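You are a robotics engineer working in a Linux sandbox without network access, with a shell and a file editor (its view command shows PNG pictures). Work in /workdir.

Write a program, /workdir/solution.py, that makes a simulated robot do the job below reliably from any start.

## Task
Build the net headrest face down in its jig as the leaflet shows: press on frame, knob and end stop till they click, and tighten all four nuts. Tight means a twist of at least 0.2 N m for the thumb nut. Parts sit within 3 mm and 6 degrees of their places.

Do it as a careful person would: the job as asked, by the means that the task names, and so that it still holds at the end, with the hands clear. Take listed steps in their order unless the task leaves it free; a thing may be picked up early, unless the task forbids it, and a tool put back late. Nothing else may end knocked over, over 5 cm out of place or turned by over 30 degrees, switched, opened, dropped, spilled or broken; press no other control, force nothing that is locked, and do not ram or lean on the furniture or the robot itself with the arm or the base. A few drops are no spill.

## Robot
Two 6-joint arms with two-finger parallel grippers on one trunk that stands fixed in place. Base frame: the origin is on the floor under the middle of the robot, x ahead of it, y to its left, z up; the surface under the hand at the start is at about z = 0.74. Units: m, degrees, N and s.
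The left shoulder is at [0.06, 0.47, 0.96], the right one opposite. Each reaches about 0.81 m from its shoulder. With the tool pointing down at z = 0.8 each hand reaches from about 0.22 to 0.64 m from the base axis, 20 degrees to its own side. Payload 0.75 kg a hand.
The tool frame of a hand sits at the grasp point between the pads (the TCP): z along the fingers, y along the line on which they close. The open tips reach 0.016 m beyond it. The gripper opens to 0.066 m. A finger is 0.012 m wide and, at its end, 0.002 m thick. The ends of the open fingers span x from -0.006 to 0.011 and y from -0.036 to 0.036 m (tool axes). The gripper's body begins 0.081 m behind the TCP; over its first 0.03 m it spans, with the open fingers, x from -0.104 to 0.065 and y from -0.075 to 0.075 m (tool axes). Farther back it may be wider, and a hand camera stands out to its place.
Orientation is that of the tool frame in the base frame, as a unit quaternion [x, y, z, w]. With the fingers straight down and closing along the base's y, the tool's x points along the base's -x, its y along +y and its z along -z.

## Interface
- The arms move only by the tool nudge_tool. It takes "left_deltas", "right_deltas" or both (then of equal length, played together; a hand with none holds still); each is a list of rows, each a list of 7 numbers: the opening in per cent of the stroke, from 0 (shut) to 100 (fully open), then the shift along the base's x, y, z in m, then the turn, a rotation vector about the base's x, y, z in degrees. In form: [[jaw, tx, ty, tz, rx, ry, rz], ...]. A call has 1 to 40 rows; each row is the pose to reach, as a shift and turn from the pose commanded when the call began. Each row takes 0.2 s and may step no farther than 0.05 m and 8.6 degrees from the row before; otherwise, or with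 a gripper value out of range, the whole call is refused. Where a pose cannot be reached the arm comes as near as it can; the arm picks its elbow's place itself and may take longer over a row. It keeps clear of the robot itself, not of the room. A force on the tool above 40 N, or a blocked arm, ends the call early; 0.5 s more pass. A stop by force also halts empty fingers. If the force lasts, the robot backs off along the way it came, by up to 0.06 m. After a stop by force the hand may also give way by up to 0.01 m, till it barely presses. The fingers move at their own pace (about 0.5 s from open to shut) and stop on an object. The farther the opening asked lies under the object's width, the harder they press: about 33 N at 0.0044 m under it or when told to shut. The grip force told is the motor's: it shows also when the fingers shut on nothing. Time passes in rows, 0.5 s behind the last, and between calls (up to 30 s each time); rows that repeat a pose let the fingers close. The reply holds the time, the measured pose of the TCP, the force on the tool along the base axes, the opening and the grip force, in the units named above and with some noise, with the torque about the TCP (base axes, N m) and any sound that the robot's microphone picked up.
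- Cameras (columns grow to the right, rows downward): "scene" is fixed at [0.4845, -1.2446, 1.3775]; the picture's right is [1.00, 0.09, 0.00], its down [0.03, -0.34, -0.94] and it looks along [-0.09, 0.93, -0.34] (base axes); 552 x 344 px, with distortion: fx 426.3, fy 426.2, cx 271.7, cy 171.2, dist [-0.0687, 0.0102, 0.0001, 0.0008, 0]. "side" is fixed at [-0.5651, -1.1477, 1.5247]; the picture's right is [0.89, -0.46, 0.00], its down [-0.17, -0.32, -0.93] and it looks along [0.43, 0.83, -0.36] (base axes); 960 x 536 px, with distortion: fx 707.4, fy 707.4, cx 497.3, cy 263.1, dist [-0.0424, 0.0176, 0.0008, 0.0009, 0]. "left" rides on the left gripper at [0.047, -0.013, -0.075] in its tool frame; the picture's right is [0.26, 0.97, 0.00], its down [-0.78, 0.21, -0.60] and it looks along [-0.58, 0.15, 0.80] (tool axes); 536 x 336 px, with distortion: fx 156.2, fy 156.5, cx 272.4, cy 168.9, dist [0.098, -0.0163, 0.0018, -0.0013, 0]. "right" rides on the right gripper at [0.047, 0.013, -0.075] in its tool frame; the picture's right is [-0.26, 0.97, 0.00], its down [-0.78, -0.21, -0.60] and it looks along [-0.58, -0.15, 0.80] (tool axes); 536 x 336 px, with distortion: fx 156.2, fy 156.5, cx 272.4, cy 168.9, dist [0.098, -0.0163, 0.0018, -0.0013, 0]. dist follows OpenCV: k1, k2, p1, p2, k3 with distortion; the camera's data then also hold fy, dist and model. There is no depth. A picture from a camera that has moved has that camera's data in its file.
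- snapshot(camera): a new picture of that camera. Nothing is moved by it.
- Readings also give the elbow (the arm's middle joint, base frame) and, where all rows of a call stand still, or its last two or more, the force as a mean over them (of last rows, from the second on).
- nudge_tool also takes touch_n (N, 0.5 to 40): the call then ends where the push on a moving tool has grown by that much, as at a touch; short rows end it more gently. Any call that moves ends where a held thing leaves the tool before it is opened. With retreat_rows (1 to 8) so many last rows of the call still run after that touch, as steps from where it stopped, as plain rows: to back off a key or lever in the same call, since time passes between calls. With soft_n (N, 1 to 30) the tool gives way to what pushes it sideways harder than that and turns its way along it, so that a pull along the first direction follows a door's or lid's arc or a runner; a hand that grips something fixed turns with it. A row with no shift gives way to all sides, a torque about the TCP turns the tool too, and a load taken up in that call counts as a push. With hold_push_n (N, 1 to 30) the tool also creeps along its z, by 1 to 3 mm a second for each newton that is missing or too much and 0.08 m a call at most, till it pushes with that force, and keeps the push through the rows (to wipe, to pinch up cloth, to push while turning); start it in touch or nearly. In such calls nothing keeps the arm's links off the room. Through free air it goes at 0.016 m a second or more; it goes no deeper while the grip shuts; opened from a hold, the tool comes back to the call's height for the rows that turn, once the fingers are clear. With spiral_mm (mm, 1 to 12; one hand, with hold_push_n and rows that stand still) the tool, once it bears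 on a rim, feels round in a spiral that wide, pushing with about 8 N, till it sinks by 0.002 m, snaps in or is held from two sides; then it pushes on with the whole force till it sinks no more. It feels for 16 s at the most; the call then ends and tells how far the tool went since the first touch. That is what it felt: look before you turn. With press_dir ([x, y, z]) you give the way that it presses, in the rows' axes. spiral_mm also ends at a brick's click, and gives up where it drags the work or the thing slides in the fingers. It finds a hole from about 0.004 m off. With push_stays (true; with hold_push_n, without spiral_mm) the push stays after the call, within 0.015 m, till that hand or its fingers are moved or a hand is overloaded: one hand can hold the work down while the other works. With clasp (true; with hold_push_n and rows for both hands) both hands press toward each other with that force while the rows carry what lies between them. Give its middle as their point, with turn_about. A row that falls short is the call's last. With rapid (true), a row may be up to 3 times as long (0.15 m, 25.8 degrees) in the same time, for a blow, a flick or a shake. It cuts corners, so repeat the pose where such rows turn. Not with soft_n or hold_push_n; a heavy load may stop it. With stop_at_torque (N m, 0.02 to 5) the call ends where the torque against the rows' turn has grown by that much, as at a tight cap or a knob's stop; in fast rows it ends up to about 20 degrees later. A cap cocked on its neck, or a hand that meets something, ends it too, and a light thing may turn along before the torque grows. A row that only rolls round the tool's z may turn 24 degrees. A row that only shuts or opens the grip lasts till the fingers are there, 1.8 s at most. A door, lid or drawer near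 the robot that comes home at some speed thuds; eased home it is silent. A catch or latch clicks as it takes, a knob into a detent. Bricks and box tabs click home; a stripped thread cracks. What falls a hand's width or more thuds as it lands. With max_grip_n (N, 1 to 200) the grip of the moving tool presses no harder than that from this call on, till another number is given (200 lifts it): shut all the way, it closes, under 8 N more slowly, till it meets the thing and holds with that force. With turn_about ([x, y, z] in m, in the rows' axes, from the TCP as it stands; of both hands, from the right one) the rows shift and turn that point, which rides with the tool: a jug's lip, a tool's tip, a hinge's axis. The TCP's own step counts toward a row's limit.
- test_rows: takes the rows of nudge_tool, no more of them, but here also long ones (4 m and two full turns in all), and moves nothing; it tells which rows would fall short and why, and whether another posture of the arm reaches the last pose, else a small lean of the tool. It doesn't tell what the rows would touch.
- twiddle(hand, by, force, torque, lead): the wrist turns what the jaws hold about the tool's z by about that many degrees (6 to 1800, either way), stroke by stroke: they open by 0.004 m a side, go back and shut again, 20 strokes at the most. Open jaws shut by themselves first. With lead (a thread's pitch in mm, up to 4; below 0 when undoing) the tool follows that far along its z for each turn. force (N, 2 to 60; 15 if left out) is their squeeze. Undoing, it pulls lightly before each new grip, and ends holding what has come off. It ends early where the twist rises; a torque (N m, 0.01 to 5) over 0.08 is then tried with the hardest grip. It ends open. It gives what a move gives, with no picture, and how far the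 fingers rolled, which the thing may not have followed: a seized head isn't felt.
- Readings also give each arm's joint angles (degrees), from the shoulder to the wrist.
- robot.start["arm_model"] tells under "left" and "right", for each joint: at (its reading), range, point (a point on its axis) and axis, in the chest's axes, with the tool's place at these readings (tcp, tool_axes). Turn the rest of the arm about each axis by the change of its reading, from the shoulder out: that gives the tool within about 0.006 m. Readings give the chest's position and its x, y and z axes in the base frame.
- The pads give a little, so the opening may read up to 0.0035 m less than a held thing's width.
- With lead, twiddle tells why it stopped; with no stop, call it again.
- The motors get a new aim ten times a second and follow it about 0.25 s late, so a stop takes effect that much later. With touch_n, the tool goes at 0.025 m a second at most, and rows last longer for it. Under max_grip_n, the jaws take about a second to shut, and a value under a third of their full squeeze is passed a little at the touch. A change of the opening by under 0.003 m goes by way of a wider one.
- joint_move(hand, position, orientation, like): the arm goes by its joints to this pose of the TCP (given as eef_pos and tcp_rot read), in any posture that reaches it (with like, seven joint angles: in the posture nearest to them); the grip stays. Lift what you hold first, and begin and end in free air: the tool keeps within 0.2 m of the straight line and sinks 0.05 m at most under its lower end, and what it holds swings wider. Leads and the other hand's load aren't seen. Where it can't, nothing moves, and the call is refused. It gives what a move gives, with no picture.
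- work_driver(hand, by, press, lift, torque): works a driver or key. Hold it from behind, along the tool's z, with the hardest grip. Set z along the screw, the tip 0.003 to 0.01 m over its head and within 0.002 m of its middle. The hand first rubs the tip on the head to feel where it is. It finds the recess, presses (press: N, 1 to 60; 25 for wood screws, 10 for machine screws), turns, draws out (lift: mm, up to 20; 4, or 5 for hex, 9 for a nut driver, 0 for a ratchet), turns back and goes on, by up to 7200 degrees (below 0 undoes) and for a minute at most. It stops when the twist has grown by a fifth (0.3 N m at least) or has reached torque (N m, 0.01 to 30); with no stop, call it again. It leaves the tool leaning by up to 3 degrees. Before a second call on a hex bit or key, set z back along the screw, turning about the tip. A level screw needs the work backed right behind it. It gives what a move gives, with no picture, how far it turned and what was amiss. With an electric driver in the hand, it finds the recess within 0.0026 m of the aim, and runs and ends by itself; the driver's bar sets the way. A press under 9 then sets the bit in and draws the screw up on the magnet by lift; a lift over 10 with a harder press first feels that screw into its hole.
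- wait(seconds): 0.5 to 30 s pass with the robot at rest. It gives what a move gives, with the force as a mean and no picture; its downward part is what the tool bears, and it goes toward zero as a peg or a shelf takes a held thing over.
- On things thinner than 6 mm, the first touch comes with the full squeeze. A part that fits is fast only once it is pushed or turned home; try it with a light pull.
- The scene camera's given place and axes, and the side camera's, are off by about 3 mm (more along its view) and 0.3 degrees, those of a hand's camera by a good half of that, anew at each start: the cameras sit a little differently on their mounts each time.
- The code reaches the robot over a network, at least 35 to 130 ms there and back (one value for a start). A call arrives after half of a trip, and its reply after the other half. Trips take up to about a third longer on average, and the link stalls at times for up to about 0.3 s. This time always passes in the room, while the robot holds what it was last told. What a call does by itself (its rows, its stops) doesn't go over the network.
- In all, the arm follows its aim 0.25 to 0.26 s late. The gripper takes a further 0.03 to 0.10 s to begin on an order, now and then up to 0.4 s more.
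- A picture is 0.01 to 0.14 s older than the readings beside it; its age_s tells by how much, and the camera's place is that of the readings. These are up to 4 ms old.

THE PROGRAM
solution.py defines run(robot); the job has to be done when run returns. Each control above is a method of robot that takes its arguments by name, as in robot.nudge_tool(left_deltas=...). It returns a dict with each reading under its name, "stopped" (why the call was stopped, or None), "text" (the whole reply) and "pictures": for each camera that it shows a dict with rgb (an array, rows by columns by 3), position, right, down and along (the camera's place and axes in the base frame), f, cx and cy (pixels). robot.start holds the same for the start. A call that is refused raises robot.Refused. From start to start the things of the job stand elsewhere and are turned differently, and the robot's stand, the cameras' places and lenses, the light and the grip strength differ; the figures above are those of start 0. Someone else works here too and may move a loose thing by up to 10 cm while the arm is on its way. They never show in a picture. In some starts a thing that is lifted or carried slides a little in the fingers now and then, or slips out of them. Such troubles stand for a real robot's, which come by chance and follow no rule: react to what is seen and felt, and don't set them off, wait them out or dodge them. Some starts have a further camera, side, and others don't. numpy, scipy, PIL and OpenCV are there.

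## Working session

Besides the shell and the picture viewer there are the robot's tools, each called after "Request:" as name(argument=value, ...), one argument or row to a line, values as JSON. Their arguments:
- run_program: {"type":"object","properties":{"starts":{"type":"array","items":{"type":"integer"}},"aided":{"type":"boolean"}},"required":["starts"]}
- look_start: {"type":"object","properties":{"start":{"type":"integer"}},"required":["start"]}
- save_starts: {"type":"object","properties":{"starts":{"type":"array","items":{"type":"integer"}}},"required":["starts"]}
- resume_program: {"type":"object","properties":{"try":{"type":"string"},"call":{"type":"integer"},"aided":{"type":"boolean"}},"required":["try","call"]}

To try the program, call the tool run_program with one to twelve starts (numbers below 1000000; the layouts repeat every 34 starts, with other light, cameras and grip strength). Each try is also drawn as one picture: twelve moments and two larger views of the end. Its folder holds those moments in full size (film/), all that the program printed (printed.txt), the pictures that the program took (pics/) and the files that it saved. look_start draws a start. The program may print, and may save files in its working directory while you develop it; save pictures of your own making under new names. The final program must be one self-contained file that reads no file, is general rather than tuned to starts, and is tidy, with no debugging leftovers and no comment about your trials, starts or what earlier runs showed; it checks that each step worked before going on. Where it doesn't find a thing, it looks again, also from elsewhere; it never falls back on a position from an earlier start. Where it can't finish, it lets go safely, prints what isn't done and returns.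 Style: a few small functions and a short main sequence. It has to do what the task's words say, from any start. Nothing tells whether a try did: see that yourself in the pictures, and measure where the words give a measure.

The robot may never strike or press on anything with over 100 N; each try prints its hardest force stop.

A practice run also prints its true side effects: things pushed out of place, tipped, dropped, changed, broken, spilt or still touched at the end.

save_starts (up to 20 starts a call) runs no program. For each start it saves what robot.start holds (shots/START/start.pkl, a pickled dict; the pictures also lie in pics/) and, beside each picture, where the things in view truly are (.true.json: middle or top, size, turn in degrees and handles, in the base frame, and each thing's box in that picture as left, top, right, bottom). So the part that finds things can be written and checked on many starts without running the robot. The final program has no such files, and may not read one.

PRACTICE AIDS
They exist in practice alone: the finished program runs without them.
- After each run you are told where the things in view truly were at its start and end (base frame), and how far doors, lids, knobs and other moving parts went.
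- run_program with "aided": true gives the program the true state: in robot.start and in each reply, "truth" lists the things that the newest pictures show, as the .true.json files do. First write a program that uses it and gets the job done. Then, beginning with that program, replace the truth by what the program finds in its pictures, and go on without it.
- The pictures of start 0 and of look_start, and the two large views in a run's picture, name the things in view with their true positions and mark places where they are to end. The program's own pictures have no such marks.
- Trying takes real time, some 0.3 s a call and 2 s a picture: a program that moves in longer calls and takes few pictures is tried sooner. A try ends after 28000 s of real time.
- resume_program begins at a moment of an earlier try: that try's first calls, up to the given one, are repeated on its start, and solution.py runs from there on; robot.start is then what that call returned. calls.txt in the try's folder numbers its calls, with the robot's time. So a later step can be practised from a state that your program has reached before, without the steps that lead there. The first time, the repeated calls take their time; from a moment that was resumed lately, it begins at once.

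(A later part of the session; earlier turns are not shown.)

```bash
cd /workdir/dev; cat src/f_*.py src/g_*.py
```

```text
# ---------------------------------------------------------------- planning

TILTS, ROLLS = np.arange(-56, 57, 8.0), (-14, -8, 0, 8, 14)
SPARES = ((20, 0), (11, 0.7), (6, 15))
DETOUR = 4.0
SWING, NUT_JAWS = 7.5, 37.0
FOLDING = np.array([0, -1, 1.2, 0, -0.2, 0])


def clearance(poses, balls, bodies, enough=10.0):
    """For each pose of the balls, their least distance from the bodies and the table, up to enough."""
    centres = apply(poses, balls[:, :3])
    radii = np.broadcast_to(balls[:, 3], centres.shape[:-1])
    gaps = np.minimum(centres[..., 2] - radii, enough)
    corners = list(itertools.product(*zip(centres.reshape(-1, 3).min(0), centres.reshape(-1, 3).max(0))))
    for shape, pose in bodies:
        box, margin = apply(inv(pose), corners), radii.max() + enough
        if (box.min(0) < shape.high + margin).all() and (box.max(0) > shape.low - margin).all():
            local = apply(inv(pose), centres)
            near = np.maximum(shape.low - local, local - shape.high).max(-1) - radii < gaps
            gaps[near] = np.minimum(gaps[near], shape.distance(local[near]) - radii[near])
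    return gaps.min(-1)


def padded_gripper(opening, padding=5.0):
    """The gripper's balls, with more room to spare the farther they are from the fingertips."""
    balls = gripper_balls(opening)
    balls[:, 3] += padding * (16 - balls[:, 2]).clip(0, 100) / 100
    return balls


def grip_pose(x, y, z, top, yaw, width, roll):
    """The tool's poses on a part for all the tilts, with the lowest corner of the fingertips at the height z."""
    opening = width * np.cos(np.radians(roll)) + (top - z) * np.sin(np.radians(abs(roll)))
    lean = turn("x", roll) @ turn("y", 180 - TILTS) @ inv(shift(*PAD))
    tips = apply(lean, TIPS - [0, np.sign(roll) * opening / 2, 0])
    aside = -np.sign(roll) * width / 2 - tips[..., 1].mean(-1)
    return shift(x, y) @ turn("z", yaw) @ shift(0, aside, z - tips[..., 2].min(-1)) @ lean, opening


@functools.cache
def grips_of(kind):
    """The tool poses, openings and costs of all the ways to hold a kind of part."""
    poses, openings, costs = [], [], []
    flips, rolls = (0,) if 180 in kind.twins else HALF_TURN, (0,) if kind.twins == ROUND else ROLLS
    for (x, y, z, top, yaw, width, cost), flip, roll in itertools.product(kind.grips, flips, rolls):
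        if top - z - width * np.tan(np.radians(abs(roll))) > 2:
            grips, opening = grip_pose(x, y, z, top, yaw + flip, width, roll)
            fits = clearance(shift(z=100) @ grips, padded_gripper(opening + 12), [(kind.shape, shift(z=100))]) > 0
            leaning = ((TILTS + 8) / 30) ** 2 + (TILTS.clip(16) / 16 - 1) ** 2 / 2 + abs(roll) / 2
            poses += list(grips[fits])
            openings += [opening] * fits.sum()
            costs += list(cost + leaning[fits])
    return np.array(poses), np.array(openings), np.array(costs)


@functools.cache
def all_grips_of(kind):
    """The same with grips from all other sides too, for a part that has fallen over."""
    poses, openings, costs = map(list, grips_of(kind))
    length = kind.size * (kind.size == kind.size.max()) * (kind.size > 60)
    closings = [np.eye(4), ACROSS] + [turn("z", 90)] * (kind.twins != ROUND)
    for closing, angle, flip, back, share in itertools.product(
            closings, range(0, 360, 15), (0,) if 180 in kind.twins else HALF_TURN, (-2, 2.5, 5.5),
            (-0.3, 0, 0.3) if length.any() else (0,)):
        pose = (shift(*kind.middle + share * length) @ closing @ turn("y", angle) @ turn("z", flip)
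                @ inv(shift(*PAD) @ shift(z=back)))
        x, y, z = (apply(inv(pose), kind.shape.skin[0]) - TIPS.mean(0)).T
        y = y[(z < -0.5) & (np.abs(x) < 7.5 - 0.3 * z)]
        if len(y) > 9 and np.ptp(y) < 48:
            pose = pose @ shift(y=(y.max() + y.min()) / 2)
            if clearance(shift(z=300) @ pose, padded_gripper(np.ptp(y) + 12), [(kind.shape, shift(z=300))]) > 0:
                poses.append(pose)
                openings.append(int(np.ptp(y)))
                costs.append(1 + ((back + 2) / 5) ** 2 + 8 * abs(share))
    return np.array(poses), np.array(openings), np.array(costs)


def reach_costs(cell, hand, tools):
    room = np.minimum(*(cell.calibration.room(hand, shift(z=z) @ tools) for z in (-3, 30)))
    return np.where(room > 0, (tilt_of(-tools) / 60) ** 4 + 1.5 * (1 - room / 15).clip(0) ** 2 + 10 * (1 - room / 6).clip(0) ** 2, np.inf)


def grip_costs(cell, hand, kind, ways, pose, bodies, spare, lowest=0.0):
    """For each twin and grip, what it costs to come down on a part at pose with jaws that are wider by spare."""
    grips, widths, _ = ways(kind)
    tools = (pose @ turn("z", kind.twins))[:, None] @ grips
    costs = reach_costs(cell, hand, tools)
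    for width in set(widths):
        some = np.isfinite(costs) & (widths == width)
        if some.any():
            gap = clearance(shift(z=[lowest, lowest + 12, 32]) @ tools[some][:, None],
                            padded_gripper(min(width + spare, STROKE), 5 * (spare > SPARES[-1][0])), bodies, 4).min(-1)
            costs[some] += np.where(gap > 0, 1.5 * (1 - gap / 4) ** 2, np.inf)
    return costs


class Plan:
    """A way for one hand to take a part from one pose to another."""

    def __init__(self, cell, hand, part, start, goal, sunk=0.0):
        kind, ways = part.kind, all_grips_of if part.fallen() else grips_of
        (grips, widths, costs), bodies = ways(kind), cell.obstacles(part)
        take = np.array([grip_costs(cell, hand, kind, ways, start, bodies, spare) + extra
                         for spare, extra in SPARES[:2 + part.fallen()]])
        put = grip_costs(cell, hand, kind, ways, goal, bodies, 6.5, sunk)
        self.take_costs, self.put_costs = costs + take.min((0, 1)), costs + put.min(0)
        k = np.argmin(self.take_costs + put.min(0))
        spare, twin = np.unravel_index(take[..., k].argmin(), take.shape[:2])
        self.hand, self.part, self.cost = hand, part, self.take_costs[k] + put[:, k].min()
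        self.grips = turn("z", kind.twins)[:, None] @ grips
        self.grip, self.width, self.opening = grips[k], widths[k], min(widths[k] + SPARES[spare][0], STROKE)
        self.start = start @ turn("z", kind.twins[twin])
        self.goal = goal @ turn("z", kind.twins[put[:, k].argmin()])


def cheapest(plans):
    return min(plans, key=lambda plan: plan.cost)


def plan_carry(cell, *what):
    return cheapest(Plan(cell, hand, *what) for hand in SHOULDERS)


def table_spots(kind, rest):
    """Some poses in which a kind of part could rest on the table, and the points that it would cover there."""
    x, y, yaw = np.random.default_rng(0).uniform((-280, -480, 0), (90, 480, 360), (4000, 3)).T
    spots = shift(x, y) @ turn("z", yaw) @ rest
    covered = apply(spots, kind.balls[:, :3])[..., :2]
    on_table = ((covered > (-291, -570)) & (covered < (290, 570))).all((1, 2))
    return spots[on_table], covered[on_table]


def table_gaps(x, y, shape, pose):
    """How far the points of a grid on the table are from a body."""
    return shape.distance(apply(inv(pose), [level_grid(x, y, z) for z in (3, 25)])).min(0)


def room_beside(covered, shape, pose):
    """For each set of points on the table, their least distance from a body."""
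    gaps = table_gaps(np.arange(-300, 300, 5), np.arange(-600, 600, 5), shape, pose)
    return values_at(gaps.T, (covered + [300, 600]) / 5).min(1)


def free_spots(cell, part, rest, reserved=()):
    """Poses in which a part could rest clear of everything, and what their lack of room costs."""
    spots, covered = table_spots(part.kind, rest)
    room = np.min([room_beside(covered, *body) for body in [*cell.obstacles(part), *reserved]], axis=0)
    return spots[room > 12], (1 - room[room > 12] / 35).clip(0) * 2 + (-230 - spots[room > 12, 0, 3]).clip(0) / 40


def spot_costs(cell, plans, spots, costs):
    """Roughly what it costs to have a part on each spot in a hand, given each plan's costs of its grips."""
    options = []
    for plan, own in zip(plans, costs):
        own = np.broadcast_to(own, plan.grips.shape[:2]).ravel()
        some = np.argsort(own)[:16 + 2 * len(plan.grips)]
        tools = spots[:, None] @ plan.grips.reshape(-1, 4, 4)[some]
        total = reach_costs(cell, plan.hand, tools) + own[some]
        tools, total = tools[range(len(spots)), total.argmin(1)], total.min(1)
        if (reached := np.isfinite(total)).any():
            total[reached] += 5 * (clearance(tools[reached], padded_gripper(30), cell.obstacles(plan.part), 1) < -1)
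        options.append(total)
    return np.min(options, axis=0)


def stopover_costs(cell, plans, spots):
    """Roughly what it costs to lay a part on each spot and to take it on from there."""
    return (spot_costs(cell, plans, spots, [plan.take_costs for plan in plans]) / 3
            + spot_costs(cell, plans, spots, [plan.put_costs for plan in plans]))


def plan_stopover(cell, part, seat, limit=np.inf, reserved=()):
    """A carry to the free spot from which the part is best taken to its seat, if that costs less than limit."""
    plans, best = [Plan(cell, hand, part, part.pose, seat.place(), seat.sunk) for hand in SHOULDERS], None
    spots, cramped = free_spots(cell, part, part.kind.rest, reserved)
    guesses = stopover_costs(cell, plans, spots) + cramped
    for k in np.argsort(guesses)[:8]:
        if guesses[k] + 0.5 < limit:
            first = plan_carry(cell, part, part.pose, spots[k])
            cost = max(first.cost / 3, first.cost - 6) + plan_carry(cell, part, spots[k], seat.place(), seat.sunk).cost + cramped[k]
            if cost < limit:
                best, limit = first, cost
    return best


def plan_removal(cell, part, *reserved):
    """A carry to a spot where a part can wait for its turn."""
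    return plan_stopover(cell, part, seat_of(part.kind), reserved=[(OVERHANG, np.eye(4)), *reserved])


def shut_in(cell, seat):
    """The loose parts that could hardly be taken any more once a seat is filled."""
    def cost(part, bodies):
        return min((grips_of(part.kind)[2] + grip_costs(cell, hand, part.kind, grips_of, part.pose, bodies, 16)).min()
                   for hand in SHOULDERS)

    fixed, added = cell.obstacles(*cell.loose()), (seat.kind.room, seat.place())
    return [part for part in cell.loose() if part.kind is not seat.kind and part.distance(*added) < 170
            and (part.distance(*added) < 8 or cost(part, [*fixed, added]) > cost(part, fixed) + DETOUR)]


def plan_room(cell, part, spot, needed):
    """A carry that takes away the nearest of the other parts within the needed distance of this one at a spot."""
    gaps = {other: other.distance(part.kind.shape, spot) for other in cell.loose() if other is not part}
    moves = (plan_removal(cell, other, (part.kind.shape, spot))
             for other in sorted(gaps, key=gaps.get) if gaps[other] < needed)
    return next(filter(None, moves), None)


def plan_clearing(cell, part, plans):
    """A carry that makes room to grip a part, or else at a spot where it could change hands."""
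    if np.isinf([plan.take_costs for plan in plans]).all():
        return plan_room(cell, part, part.pose, 120)
    spots, covered = table_spots(part.kind, part.kind.rest)
    free = np.min([room_beside(covered, *body) for body in cell.obstacles(*cell.loose())], axis=0) > 15
    crowd = sum(room_beside(covered[free], *other.body()) < 20 for other in cell.loose() if other is not part)
    return plan_room(cell, part, spots[free][np.argmin(stopover_costs(cell, plans, spots[free]) + DETOUR * crowd)], 20)


def plan_righting(cell, part):
    """A carry that lays a fallen part in the open, right way up or else so that the next carry can turn it further."""
    plans, onward = [Plan(cell, hand, part, part.pose, part.pose) for hand in SHOULDERS], 0
    for rests in part.kind.rests:
        options, leans = [(np.inf, None)], []
        for rest in rests:
            tools = rest @ plans[0].grips
            lean = np.where(clearance(tools, padded_gripper(30), []) > 0, (tilt_of(-tools) / 60) ** 4, np.inf)
            spots, guesses = free_spots(cell, part, rest, [(OVERHANG, np.eye(4))])
            guesses += spot_costs(cell, plans, spots, [plan.take_costs + lean for plan in plans])
            guesses += spot_costs(cell, plans, spots, [onward + lean] * 2)
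            for k in np.argsort(guesses)[:min(4, np.isfinite(guesses).sum())]:
                there = [Plan(cell, hand, part, part.pose, spots[k]) for hand in SHOULDERS]
                cost = cheapest(there).cost + min((plan.put_costs + onward).min() for plan in there)
                options.append((cost + guesses[k] + apply(rest, part.kind.middle)[2] / 4, cheapest(there)))
            leans.append(lean.min(0))
        if plan := min(options, key=lambda option: option[0])[1]:
            return plan
        onward = np.min(leans, axis=0)
    return None


def plan_laying(cell, arm):
    """A spot nearby where the hand can lay its part down, the way it holds it."""
    part = arm.held
    rests = [rest @ turn("z", twin) for rests in part.kind.rests for rest in rests for twin in part.kind.twins]
    spots, costs = free_spots(cell, part, max(rests, key=lambda rest: rest[2, :3] @ part.pose[2, :3]))
    costs += reach_costs(cell, arm.hand, spots @ arm.grip) + np.linalg.norm((spots - part.pose)[:, :2, 3], axis=1) / 150
    some = np.argsort(costs)[:200]
    gaps = clearance(spots[some] @ arm.grip, padded_gripper(arm.opening + 10), cell.obstacles(part))
    return spots[some[np.argmin(costs[some] - gaps)]]


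def plan_next(cell, seat, detours_left):
    """The next carry toward filling a seat, and whether it is the last."""
    for part in filter(Part.fallen, cell.loose()):
        if plan := plan_righting(cell, part) or plan_room(cell, part, part.pose, 60):
            return plan, False
    for part in shut_in(cell, seat) if detours_left else ():
        if plan := plan_removal(cell, part):
            return plan, False
    plans = {part: [Plan(cell, hand, part, part.pose, seat.place(), seat.sunk) for hand in SHOULDERS]
             for part in cell.loose(seat.kind)}
    direct = cheapest(sum(plans.values(), []))
    limit = direct.cost - DETOUR
    best = min(plan.put_costs.min() for plan in plans[direct.part])
    if detours_left and limit > best:
        detours = [plan_stopover(cell, part, seat, limit) for part in plans]
        if limit > best + 2 * DETOUR and not any(detours):
            detours = [plan_clearing(cell, direct.part, plans[direct.part])]
        if any(detours):
            return cheapest(filter(None, detours)), False
    if np.isinf(limit):
        raise Trouble(f"no hand gets a grip on the {seat.kind.name}")
    return direct, True


def plan_strokes(cell, nut, place):
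    """The hand, and the tool's poses, for a long clockwise stroke round a nut's axis."""
    grips, _, costs = grips_of(NUT)
    tools, options = (place @ turn("z", -np.arange(0, 360, SWING)))[:, None] @ grips, []
    gaps = clearance(tools, padded_gripper(NUT_JAWS), cell.obstacles(nut), 4)
    for hand in SHOULDERS:
        worst = cost = costs + reach_costs(cell, hand, tools) + np.where(gaps > 1, (1 - gaps / 4) ** 2, np.inf)
        for steps in range(1, 25):
            worst = np.maximum(worst, np.roll(cost, -steps, 0))
            first, k = np.unravel_index(worst.argmin(), worst.shape)
            options.append((worst[first, k] + 60 / steps, hand, np.roll(tools[:, k], -first, 0)[:steps + 1]))
    return min(options, key=lambda option: option[0])[1:]


def skim(tools, balls, bodies, margin, lifts):
    """Raises the lifts of a row of tool poses till the balls pass over the bodies, on gentle slopes."""
    low = np.ones(len(tools), bool)
    for _ in range(32):
        if low.any():
            low[low] = clearance(shift(z=lifts[low]) @ tools[low], balls, bodies, margin) < margin - 0.1
            lifts = lifts + 6 * low
    heights, way = tools[:, 2, 3] + lifts, np.arange(len(tools))
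    return (heights - 25 * (np.abs(way - way[:, None]) - 1).clip(0)).max(1) - tools[:, 2, 3]


def plan_path(cell, arm, goal):
    """Joint postures that lead the arm to the goal posture with room to spare, carrying what it holds low."""
    calibration, hand, bodies = cell.calibration, arm.hand, cell.obstacles(arm.held)
    balls, margin, options = padded_gripper(max(arm.opening, arm.jaws)), 24, []
    if arm.held:
        points = apply(inv(arm.grip), arm.held.kind.balls[:, :3])
        balls, margin = np.vstack([balls, np.c_[points, 1 + 0.12 * np.linalg.norm(points - PAD, axis=1)]]), 14
    for fold in (0, 12, 25, 40):
        turned = np.abs(goal - arm.joints)
        shares = np.linspace(0, 1, 3 + int(max(turned[:3].max() / 3.5, turned.max() / 8, fold / 3)))[:, None]
        swing = arm.joints + shares * (goal - arm.joints) + np.sin(np.pi * shares) * fold * FOLDING
        tools, lifts = np.array([calibration.tool(hand, joints) for joints in swing]), np.zeros(len(swing))
        if arm.held:
            lifts[1:-1] = margin - clearance(tools[1:-1], balls, [], np.inf)
        tools = np.array([tools[0], *shift(z=skim(tools, balls, bodies, margin, lifts)) @ tools, tools[-1]])
        poses = np.vstack([steps_to(a, b, 40, 12) for a, b in zip(tools, tools[1:])])
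        path = [calibration.joints(hand, pose).clip(*LIMITS) for pose in poses]
        gap = clearance(np.array([calibration.tool(hand, joints) for joints in path[:-1]]), balls, bodies).min()
        options.append((gap - fold / 20, path))
        if gap > 9:
            break
    return max(options, key=lambda option: option[0])[1]

# ---------------------------------------------------------------- the work cell

class Part:
    def __init__(self, kind, pose):
        self.kind, self.pose = kind, pose
        self.seat, self.fitter, self.clicked = None, None, False

    def body(self):
        return self.kind.shape, self.pose

    def middle(self):
        return apply(self.pose, self.kind.middle)

    def fallen(self):
        """Whether the part lies otherwise than flat and right way up on the table."""
        return np.abs(self.pose[2] - self.kind.rest[2]).max() > 1e-3

    def distance(self, shape, pose):
        return shape.distance(apply(inv(pose) @ self.pose, self.kind.balls[:, :3])).min()


class Cell:
    """The arms and what is known of the jig and the parts."""

    def __init__(self, robot):
        self.calibration, self.parts = Calibration(), []
        self.jig, self.leaflet = Part(JIG, np.eye(4)), shift(150)
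        self.lost, self.dropped = [], []
        self.arms = {hand: Arm(robot, hand, self.calibration) for hand in SHOULDERS}

    def bodies(self, *without):
        return [part.body() for part in (self.jig, *self.parts) if part not in without]

    def loose(self, kind=None):
        return [part for part in self.parts if not part.seat and kind in (None, part.kind)]

    def forget(self, part, dropped=False):
        """Notes that a part has to be looked for; one that was dropped may lie any way up."""
        self.parts.remove(part)
        self.lost.append(part)
        self.dropped += [part.kind] * dropped

    def missing(self):
        return [kind for kind in KINDS if sum(part.kind is kind for part in self.parts) < kind.count]

    def fitted(self, kind):
        return next(part for part in (self.jig, *self.parts) if part.kind is kind)

    def seated(self, seat):
        return next((part for part in self.parts if part.seat is seat), None)

    def obstacles(self, *without):
        parts = [(part.kind.room, part.pose) for part in (self.jig, *self.parts) if part not in without]
        return parts + [(LEAFLET, self.leaflet), (STAND, inv(self.calibration.jig()))]

    def park(self, arm):
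        if np.abs(arm.joints - PARKED).max() > 5:
            arm.follow(plan_path(self, arm, PARKED))

    def travel(self, arm, tool):
        """Brings the tool down to a pose from above, with the other arm out of the way."""
        for other in self.arms.values():
            if other is not arm:
                self.park(other)
        above, there = (self.calibration.joints(arm.hand, shift(z=z) @ tool).clip(LOWEST, HIGHEST) for z in (10, 0))
        arm.follow(plan_path(self, arm, above) + [there], learn=True)

    def look(self, arm, view=None):
        """Takes a picture, and improves the calibration by what it shows of the jig."""
        view, doubt = view or arm.view(), self.calibration.doubt(arm.hand, arm.joints)
        reach = int(np.clip(3 + 8 * np.sqrt(np.trace(doubt[3:, 3:])), 4, 30))
        move, share, information = fit([view], self.jig.body(), view.pose,
                                       2 * doubt + np.diag([1, 1, 1, 0.1, 0.1, 0.1]), self.bodies(self.jig), reach)
        if share > 0.55:
            self.calibration.learn(arm.hand, arm.joints, inv(move) @ view.pose, information)
            view.pose = arm.tool() @ self.calibration.mount(arm.hand)
            arm.set_joints(arm.joints)
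        return view

    def locate(self, views, part, doubt, pivot=None, reach=8):
        """Where the pictures show a part, and the share of its outline that they show there."""
        pivot = shift(*part.middle()) if pivot is None else pivot
        move, share, _ = fit(views, part.body(), pivot, doubt, self.bodies(part), reach)
        return move @ part.pose, share
```

```bash
cd /workdir/dev; cat src/h_*.py
```

```text
# ---------------------------------------------------------------- finding things

GRAIN = 2.0
ASIDES = (0, 0), (-60, 50), (-60, -50)
TABLE_AXES = np.arange(-310, 230, GRAIN), np.arange(-610, 610, GRAIN)
OFF_TABLE = level_grid(np.array([-2000, -305]), np.arange(-900, 901, 50)).reshape(-1, 3)


def correlate(image, template):
    return cv2.filter2D(image.astype(np.float32), -1, template.astype(np.float32), borderType=cv2.BORDER_CONSTANT)


def spot_jig(view):
    """How well a patch of wood on the blue table matches the jig, and where it is."""
    steps = np.arange(-600, 601, 5.0)
    grid = level_grid(steps, steps, 9.0)
    pixels = view.project(grid)
    red, _, blue = np.moveaxis(view.colours(pixels), -1, 0)
    warmth = view.shows(pixels) * ((red - blue) / (red + blue + 20) * 10).clip(-1, 1)
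    gap = JIG.shape.distance(grid[70:-70, 70:-70])
    ring = (gap > 0) & (gap < 30)
    scores = correlate(warmth, (gap < 0) / (gap < 0).sum() - ring / ring.sum())
    return scores.max(), grid.reshape(-1, 3)[scores.argmax(), :2]


def tones_of(colours):
    """Lightness, warmth and redness of colours that are given as shares of the table's."""
    return np.log(colours + 0.01) @ np.float32([(1 / 3, 1, 1), (1 / 3, 0, -2), (1 / 3, -1, 1)])


def top_view(views, grid):
    """The tones at the points of a grid, and how well each is seen."""
    total, weights = 0, 1e-6
    for view in views:
        rays, pixels = view.pose[:3, 3] - grid, view.project(grid)
        weight = view.shows(pixels) * unit(rays)[..., 2] ** 6 * 270 ** 2 / (rays ** 2).sum(-1)
        total, weights = total + view.colours(pixels) / view.table_colour * weight[..., None], weights + weight
    return tones_of((total + 1e-6) / weights[..., None]), weights


def likeness(tones, ranges):
    low, high = np.transpose(ranges)
    return (0.5 + np.minimum(tones - low, high - tones) / [0.2, 0.07, 0.15]).min(-1).clip(0, 1)


@functools.cache
def footprint(kind):
    """A template that is positive on the part, seen from above, and negative round it."""
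    steps = np.arange(0, np.linalg.norm(kind.shape.high[:2] - kind.middle[:2]) + 12, GRAIN)
    steps = np.r_[-steps[:0:-1], steps]
    covered = np.any([kind.shape.distance(level_grid(steps + kind.middle[0], steps + kind.middle[1], z)) < 0
                      for z in np.arange(2, kind.shape.high[2], 5)], axis=0)
    gap = GRAIN * cv2.distanceTransform(np.uint8(~covered), cv2.DIST_L2, 5)
    ring = (gap / 2 - 1.5).clip(0, 1) * (gap < 9)
    return covered / covered.sum() - ring / ring.sum()


def matches(views, kind, vacant):
    """The poses in which the vacant part of the table best shows a kind's colour and footprint."""
    grid, template = level_grid(*TABLE_AXES, kind.look.height), footprint(kind)
    like = likeness(top_view(views, grid)[0], kind.look.tones) * vacant
    yaws, middle = np.arange(0, 360 / len(kind.twins), min(20, 900 / len(template))), (len(template) // 2,) * 2
    scores = np.array([correlate(like, cv2.warpAffine(template, cv2.getRotationMatrix2D(middle, yaw, 1), None))
                       for yaw in yaws])
    best = scores.max(0)
    for _ in range(kind.count + 3):
        i, j = np.unravel_index(best.argmax(), best.shape)
        if best[i, j] > 0.3:
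            place = shift(*grid[i, j, :2]) @ turn("z", yaws[scores[:, i, j].argmax()])
            yield from place @ turn("z", (0,) if kind.twins == ROUND else (0, 180 / len(kind.twins))) @ kind.rest
        cv2.circle(best, (int(j), int(i)), len(template) // 3 + 3, 0, -1)


def levelled(kind, like, pose):
    """The pose nearest to the given one that a part comes to when it is slid on the level from like."""
    turned = pose @ inv(like)
    turned = turn("z", np.degrees(np.arctan2(turned[1, 0] - turned[0, 1], turned[0, 0] + turned[1, 1]))) @ like
    return shift(*(apply(pose, kind.middle) - apply(turned, kind.middle))[:2]) @ turned


def best_views(cell, views, part):
    """Up to three pictures that show most of a part, from near by and from above; the best comes last."""
    points, worth = apply(part.pose, part.kind.balls[:, :3]), {}
    for view in views:
        ray = view.pose[:3, 3] - part.middle()
        worth[view] = view.sees(points, cell.bodies(part)).mean() ** 2 * ray[2] / (ray @ ray)
    return [view for view in sorted(views, key=worth.get)[-3:] if worth[view] >= 0.55 * max(worth.values())]


def contrast(view, part):
    """How much more a part's colour shows on it than round it."""
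    look, (points, normals) = part.kind.look, part.kind.shape.skin
    points, normals = apply(part.pose, points), normals @ part.pose[:3, :3].T
    pixels = view.project(points)
    facing = (unit(view.pose[:3, 3] - points) * normals).sum(1).clip(0) * (normals[:, 2] + 0.1).clip(0) * view.shows(pixels)
    ring = view.silhouette(*part.body(), 9) & ~view.silhouette(*part.body(), 3) & (view.free > 0)
    inside, outside = (likeness(tones_of(colours / view.table_colour), look.tones)
                       for colours in (values_at(view.rgb, pixels), view.rgb[ring]))
    return np.average(inside, weights=facing + 1e-9) - outside.sum() / (len(outside) + 1)


def ends_right(view, part):
    """Zero where the light marks that tell a part's ends apart show at the right end, and less where they don't."""
    if not len(part.kind.look.marks):
        return 0
    tones, weights = top_view([view], apply(part.pose @ turn("z", HALF_TURN), part.kind.look.marks))
    return np.average(tones[0, :, 0] - tones[1, :, 0], weights=weights.min(0)).clip(-0.2, 0.2) - 0.2


def examine(cell, views, part):
    """Improves a flat part's pose from the pictures that show it best; returns how well they show it, up to 2."""
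    views, scores, doubt = best_views(cell, views, part), [], min(part.kind.size.max() / 10, 8)
    pose, _ = cell.locate(views, part, [doubt, doubt, 0.3, 0.2, 0.2, 6], reach=int(2 * doubt))
    part.pose = levelled(part.kind, part.pose, pose)
    for view in views:
        pose, share = cell.locate([view], part, [2, 2, 0.3, 0.2, 0.2, 3], reach=5)
        scores.append(share + contrast(view, Part(part.kind, pose)) + ends_right(view, Part(part.kind, pose)))
        if share > 0.4:
            part.pose = levelled(part.kind, part.pose, pose)
    return np.mean(scores)


def recognise(cell, views, sure):
    """Adds the missing parts that the pictures show lying flat with a score above sure; returns the doubtful ones."""
    def fits_in(part):
        return part.kind in cell.missing() and all(
            min(other.distance(*part.body()), part.distance(*other.body())) > -1 for other in cell.parts)

    vacant = np.min([table_gaps(*TABLE_AXES, *body) for body in cell.obstacles()], axis=0) > 3
    found = [Part(kind, pose) for kind in cell.missing() for pose in matches(views, kind, vacant)]
    scores = {part: examine(cell, views, part) for part in found}
    ranking = sorted(scores, key=scores.get, reverse=True)
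    for part in ranking:
        if scores[part] > sure and fits_in(part) and part.kind not in cell.dropped:
            note('found', part.kind.name, scores[part], part.pose[:2, 3], yaw_of(part.pose))
            cell.parts.append(part)
    return [part for part in ranking if scores[part] > 0.6 and part.kind in cell.missing()]


class Evidence:
    """The colours and edges in a picture that speak for a kind of part, with those of the known things left out."""

    def __init__(self, cell, view, kind):
        self.view, self.kind, bodies = view, kind, cell.bodies()
        like = likeness(tones_of(view.rgb / view.table_colour), kind.look.tones).astype(np.float32)
        pieces = [apply(pose, piece[:, :3]) for shape, pose in [*bodies, (LEAFLET, cell.leaflet)]
                  for piece in shape.pieces if len(piece)]
        unclaimed = view.free > 0
        for piece in sorted([*pieces, OFF_TABLE], key=lambda piece: -piece[:, 2].max()):
            region = view.region(piece, 3) & unclaimed
            unclaimed &= ~region
            if like[region].sum() > 0.3 * region.sum():
                like[region] = like[region].clip(0, 0.48)
        like[view.free == 0] = 0.35
        self.colour = cv2.GaussianBlur(like, (5, 5), 1) - 0.5
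        known = [view.outline(*body, bodies)[:, :6] for body in bodies if view.shows(view.project(body[1][:3, 3]))]
        self.edges = self.edge_maps(np.vstack([np.zeros((0, 6)), *known]))

    def headings(self, points, directions):
        """The pixels of edge samples, and which of eight directions they run in."""
        pixels = self.view.project(points)
        along = self.view.project(points + directions) - pixels
        return pixels, np.rint(np.arctan2(along[..., 1], along[..., 0]) * 8 / np.pi).astype(int) % 8

    def edge_maps(self, known):
        """For each of the eight directions, how far each pixel is from an edge that runs that way and isn't known."""
        image, maps = np.log(cv2.GaussianBlur(self.view.rgb, (5, 5), 0.9) + 15), []
        dx, dy = (np.int16(100 * cv2.Sobel(image, -1, *order)) for order in ((1, 0), (0, 1)))
        found = (cv2.Canny(dx, dy, 14, 28, L2gradient=True) > 0) & (self.view.free > 0)
        heading = np.angle(np.square(dy - 1j * dx).sum(2))
        pixels, headings = self.headings(known[:, :3], known[:, 3:])
        for k in range(8):
            empty = np.uint8(~found | (np.cos(heading - k * np.pi / 4) < 0.77))
            for x, y in np.rint(pixels[(headings - k + 1) % 8 < 3]).astype(int).tolist():
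                cv2.circle(empty, (x, y), 2, 1, -1)
            clutter = cv2.blur(np.float32(1 - empty), (15, 15))
            maps.append(cv2.distanceTransform(empty, cv2.DIST_L2, 3) + 30 * (clutter - 0.15).clip(0))
        return np.hstack(maps)

    def rate(self, poses, blur):
        """How well a part in each pose would cover the colours and lie on the edges."""
        eyes, shape = apply(inv(poses), self.view.pose[None, :3, 3]), self.kind.shape
        points, normals = (skin[:50] for skin in shape.skin)
        facing = (unit(eyes - points) * normals).sum(2).clip(0) * (poses[:, 2, :3] @ normals.T + 0.3).clip(0)
        covered = (facing * values_at(self.colour, self.view.project(apply(poses, points)))).mean(1)
        rays = unit(eyes - shape.rims[:, :3])
        first, second = (rays * shape.rims[:, 6:9]).sum(2), (rays * shape.rims[:, 9:12]).sum(2)
        which, rim = np.nonzero(first * second < 0)
        points, directions = np.einsum("nij,nkj->kni", poses[which, :3, :3], shape.rims[rim, :6].reshape(-1, 2, 3))
        pixels, headings = self.headings(points + poses[which, :3, 3], directions)
        pixels[:, 0] = pixels[:, 0].clip(0, self.colour.shape[1] - 1) + self.colour.shape[1] * headings
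        near = np.exp(-values_at(self.edges, pixels) / blur)
        return 4 * covered + np.bincount(which, near, len(poses)) / (np.bincount(which, None, len(poses)) + 5)


def height_map(cell):
    """The height of the known things over a grid on the table, pins and studs left out."""
    grid = level_grid(*TABLE_AXES)
    heights = np.zeros(grid.shape[:2], np.float32)
    for shape, pose in cell.bodies():
        corners = apply(pose, shape.edges[:, :3])
        over = ((grid > corners.min(0)) & (grid < corners.max(0)))[..., :2].all(2)
        for z in np.arange(corners[:, 2].min() + 1.5, corners[:, 2].max(), 2):
            inside = shape.distance(apply(inv(pose), grid[over] + [0, 0, z])) < 0
            heights[over] = np.maximum(heights[over], inside * (z + 1))
    return cv2.morphologyEx(heights, cv2.MORPH_OPEN, np.ones((5, 5)))


def tumble(cell, views, lost, radius):
    """Poses near a lost part's, any way up, in which it would best explain the pictures; the best come first."""
    def dropped(poses):
        points = apply(poses, [*kind.shape.rims[:, :3], *kind.shape.skin[0][:40]])
        below = values_at(heights.T, (points[..., :2] - [axis[0] for axis in TABLE_AXES]) / GRAIN)
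        return shift(z=(below - points[..., 2]).max(1)) @ poses

    def shaken(poses, length, angle):
        turns, middles = shift(np.zeros(len(poses))), apply(poses, kind.middle[None])[:, 0].T
        spins = random.normal(size=(len(poses), 3)) * (random.random((len(poses), 3)) < 0.5)
        turns[:, :3, :3] = Rotation.from_rotvec(angle * spins, degrees=True).as_matrix()
        return dropped(shift(*middles + length * random.normal(size=middles.shape)) @ turns @ shift(*-middles) @ poses)

    kind, heights, random = lost.kind, height_map(cell), np.random.default_rng(0)
    pictures = [Evidence(cell, view, kind) for view in views]
    rests = np.array([kind.rest] * 3 + [rest for rests in kind.rests for rest in rests])
    spots = lost.middle()[:2, None] + random.uniform(-radius, radius, (2, 9000)) * np.linspace(0.3, 1, 9000)
    poses = shift(*spots) @ turn("z", random.uniform(0, 360, 9000)) @ random.choice(rests, 9000)
    poses = np.vstack([shaken(poses, 0, 8), shaken(np.array([lost.pose] * 3000), radius / 8, 18)])
    for count, steps, blur in ((600, 12, 7), (200, 20, 4), (80, 25, 2.5)):
        scores = sum(picture.rate(poses, blur) for picture in pictures)
        poses, scores = poses[np.argsort(-scores)[:count]], -np.sort(-scores)[:count]
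        for _ in range(steps):
            moved = shaken(poses, 0.7 * blur, 25 * blur / kind.size.max() ** 0.5)
            tried = sum(picture.rate(moved, blur) for picture in pictures)
            poses, scores = np.where((tried > scores)[:, None, None], moved, poses), np.maximum(tried, scores)
    return poses[np.argsort(-scores)]


def settle(cell, views, kind, pose):
    """The part that the pictures show near a pose, and how well they show it, up to 2."""
    part = Part(kind, pose)
    for doubt, reach in ((2.5, 8), (1.0, 4)):
        part.pose, share = cell.locate(views, part, np.repeat([doubt, doubt * 20 / kind.size.max() ** 0.5], 3), reach=reach)
    points = np.pad([*kind.shape.edges[::3, :3], *kind.shape.skin[0][:200]], ((0, 0), (0, 1)))
    afloat = abs(clearance(part.pose, points, cell.bodies(), 30))
    return part, share + np.mean([contrast(view, part) for view in views]) - 0.04 * max(afloat - 1.5, 0)


def plausibility(cell, views, part):
    """What speaks for or against the way up that a part lies: its tell-tale edges, and that large parts seldom flip."""
    worth = (0.03 + part.kind.size.max() / 2000) * (part.pose[2, 2] - 1)
    outlines = [(view, view.outline(part.kind.tell, part.pose, [part.body(), *cell.bodies()]))
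                for view in views if part.kind.tell]
    seen = [Edges(view, rows, 3) for view, rows in outlines if len(rows) > 3]
    found = sum(edges.weight @ (edges.match(0 * edges.weight, 1)[0].clip(0, 1) - 0.3) for edges in seen)
    return worth + np.clip(3 * found / sum((edges.weight.sum() for edges in seen), 8), -0.25, 0.25)


def find_fallen(cell, views, lost, radius):
    """The part, and its score, that the pictures best show within radius of a lost one."""
    kind, poses = lost.kind, [lost.pose]
    for pose in tumble(cell, views, lost, radius):
        if len(poses) < 8 and np.abs(apply(np.array(poses) - pose, kind.balls[:, :3])).max((1, 2)).min() > 8:
            poses.append(pose)
    best, _ = max((settle(cell, views, kind, pose) for pose in poses), key=lambda found: found[1])
    found = [settle(cell, views, kind, best.pose @ flip) for flip in kind.lookalikes()]
    note('fallen', kind.name, *[f"{tilt_of(p.pose):.0f}:{s:.2f}{plausibility(cell, views, p):+.2f}" for p, s in found], best.middle())
    return max(found, key=lambda found: found[1] + plausibility(cell, views, found[0]))


def find_leaflet(views, otherwise):
    """The pose of the leaflet's lower edge: the line beyond the jig where the table's blue gives way to paper."""
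    poses = (shift(*np.mgrid[110:215:3, -45:46:15])[..., None, :, :] @ turn("z", range(-14, 15, 2))).reshape(-1, 4, 4)
    before, beyond = (likeness(top_view(views, apply(poses, [(x, y, 0) for y in range(-200, 201, 20)]))[0], PALE)
                      for x in (-5, 5))
    note('leaflet', (beyond - before).mean(1).max(), to_twist(poses[(beyond - before).mean(1).argmax()]))
    steps = (beyond - before).mean(1)
    return poses[steps.argmax()] if steps.max() > 0.3 else otherwise


def viewpoints(cell, hand, target, distances):
    """Free tool poses from which the camera sees a point above its fingers."""
    sights = apply(MOUNTS[hand], np.outer(distances, unit(np.array([0, -0.55, 1]))))
    leans = turn("z", np.arange(0, 360, 20))[:, None] @ turn("y", np.arange(130, 231, 12.5))
    tools = (shift(*target) @ leans[:, :, None] @ shift(*-sights.T)).reshape(-1, 4, 4)
    tools = tools[cell.calibration.room(hand, tools) > 5]
    if len(tools):
        tools = tools[clearance(tools, padded_gripper(4), cell.obstacles(), 50) > 49]
    return tools


def look_at(cell, target, distance=270, aside=(0, 0)):
    """A picture of a point, taken from about aside of straight above it."""
    options, target = [], np.r_[target, 0][:3]
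    for hand, arm in cell.arms.items():
        for tool in viewpoints(cell, hand, target, distance + np.array([0, 25, 50, 90, 140, 220])):
            away = (tool @ MOUNTS[hand])[:3, 3] - target - [*aside, distance]
            swing = np.abs(joints_for(hand, cell.calibration.jig() @ tool) - arm.joints).max()
            options.append((np.linalg.norm(away) + swing / 3, arm, tool))
    if not options:
        raise Trouble("a place can't be looked at")
    _, arm, tool = min(options, key=lambda option: option[0])
    arm.jaws = 4
    cell.travel(arm, tool)
    return cell.look(arm)


def find_jig(cell):
    for waist in (None, 35, 55, 15):
        sightings = []
        for arm in cell.arms.values():
            if waist:
                arm.follow(plan_path(cell, arm, PARKED + [waist * SENSES[arm.hand][0], 10, -20, 0, -10, 0]))
            sightings.append(spot_jig(arm.view()))
        score, place = max(sightings, key=lambda sighting: sighting[0])
        note('jig', sightings)
        if score > 0.85:
            return cell.calibration.move_jig(place)
    raise Trouble("the jig isn't to be seen")


def calibrate(cell, arm):
    """Looks at the jig from the poses that tell most about the arm's errors."""
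    calibration, hand = cell.calibration, arm.hand

    def worth(tool):
        joints = calibration.joints(hand, tool)
        far = np.linalg.norm((tool @ MOUNTS[hand])[:3, 3] - [-60, 0, 200 if seen else 290])
        doubt = np.log(np.linalg.det(calibration.doubt(hand, joints))) if seen else 0
        return doubt - np.abs(joints - arm.joints).max() / 80 - (far / 110) ** 2

    seen, arm.jaws = 0, 4
    for target in itertools.islice(itertools.cycle(((-70, 0), (-60, 70), (-60, -70))), 16):
        cell.travel(arm, max(viewpoints(cell, hand, target, (220, 290, 370) if seen else (290, 370)), key=worth))
        view = arm.view()
        if not seen:
            view.pose = shift(*-spot_jig(view)[1]) @ view.pose
        cell.look(arm, view)
        seen = sum(sighting[0] == hand for sighting in calibration.sightings)
        if seen >= 7:
            return
    raise Trouble(f"the {hand} camera doesn't make out the jig")


def survey(cell, aside):
    """Pictures of the whole table."""
    targets = ((-210, 70), (-200, 250), (-190, 440), (40, 440), (60, 240), (100, 60))
    views = [look_at(cell, (x, y * j), aside=aside) for j in BOTH for x, y in targets]
    grid = level_grid(np.arange(-270, 131, 20), np.arange(-520, 521, 20))
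    for aside in ASIDES:
        seen = top_view(views, grid)[1] + (JIG.shape.distance(grid) < 5)
        if seen.min() < 0.1:
            views.append(look_at(cell, grid.reshape(-1, 3)[seen.argmin(), :2], aside=aside))
    cell.leaflet = find_leaflet(views, cell.leaflet)
    return views


def look_round(cell, place, distance):
    """Pictures of a place from three sides."""
    return [look_at(cell, place, distance, distance * aside) for aside in np.array([(-0.2, -0.7), (-0.7, 0), (-0.1, 0.7)])]


def scrutinise(cell, lost):
    """Looks round a lost part's place, and then closely at what shows there, for a part that may lie any way up."""
    kind = lost.kind
    part, score = find_fallen(cell, look_round(cell, lost.middle() * [1, 1, 0.3], 240), lost, 160)
    if score > 0.6:
        views = look_round(cell, part.middle(), 115 + kind.size.max() / 3)
        part, score = find_fallen(cell, views, part, 30)
    if score > 0.95:
        flat = Part(kind, levelled(kind, kind.rest, part.pose))
        if np.abs(apply(flat.pose - part.pose, kind.balls[:, :3])).max() < 3.5:
            part = flat
            examine(cell, views, part)
        note('found fallen', kind.name, score, part.middle(), tilt_of(part.pose))
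        cell.parts.append(part)


def identify(cell, views):
    """Adds the missing parts that the pictures show, after a closer look at those that they leave in doubt."""
    recognise(cell, views, 1.35)
    tried = []
    for part in recognise(cell, views, 1.35):
        alike = [other for other in tried if other.kind is part.kind]
        if part.kind in cell.missing() and len(alike) <= part.kind.count and all(
                np.linalg.norm(other.middle() - part.middle()) > 20 for other in alike):
            tried.append(part)
            if part.kind in cell.dropped:
                scrutinise(cell, part)
            else:
                distance = 150 + part.kind.size.max() / 2
                recognise(cell, [look_at(cell, part.middle(), distance, (0, 30 * j)) for j in BOTH], 1.2)


def find_missing(cell):
    """Looks for lost parts where they were last seen, then for all missing ones over the whole table."""
    while cell.lost:
        lost = cell.lost.pop()
        if lost.kind in cell.missing() and lost.kind not in cell.dropped:
            identify(cell, [look_at(cell, lost.middle() + [0, 60 * j, 0]) for j in BOTH])
        if lost.kind in cell.missing():
            scrutinise(cell, lost)
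    for aside in ASIDES:
        if cell.missing():
            identify(cell, survey(cell, aside))
        cell.dropped = cell.missing()
    if cell.missing():
        raise Trouble(f"the {cell.missing()[0].name} isn't to be seen")
```

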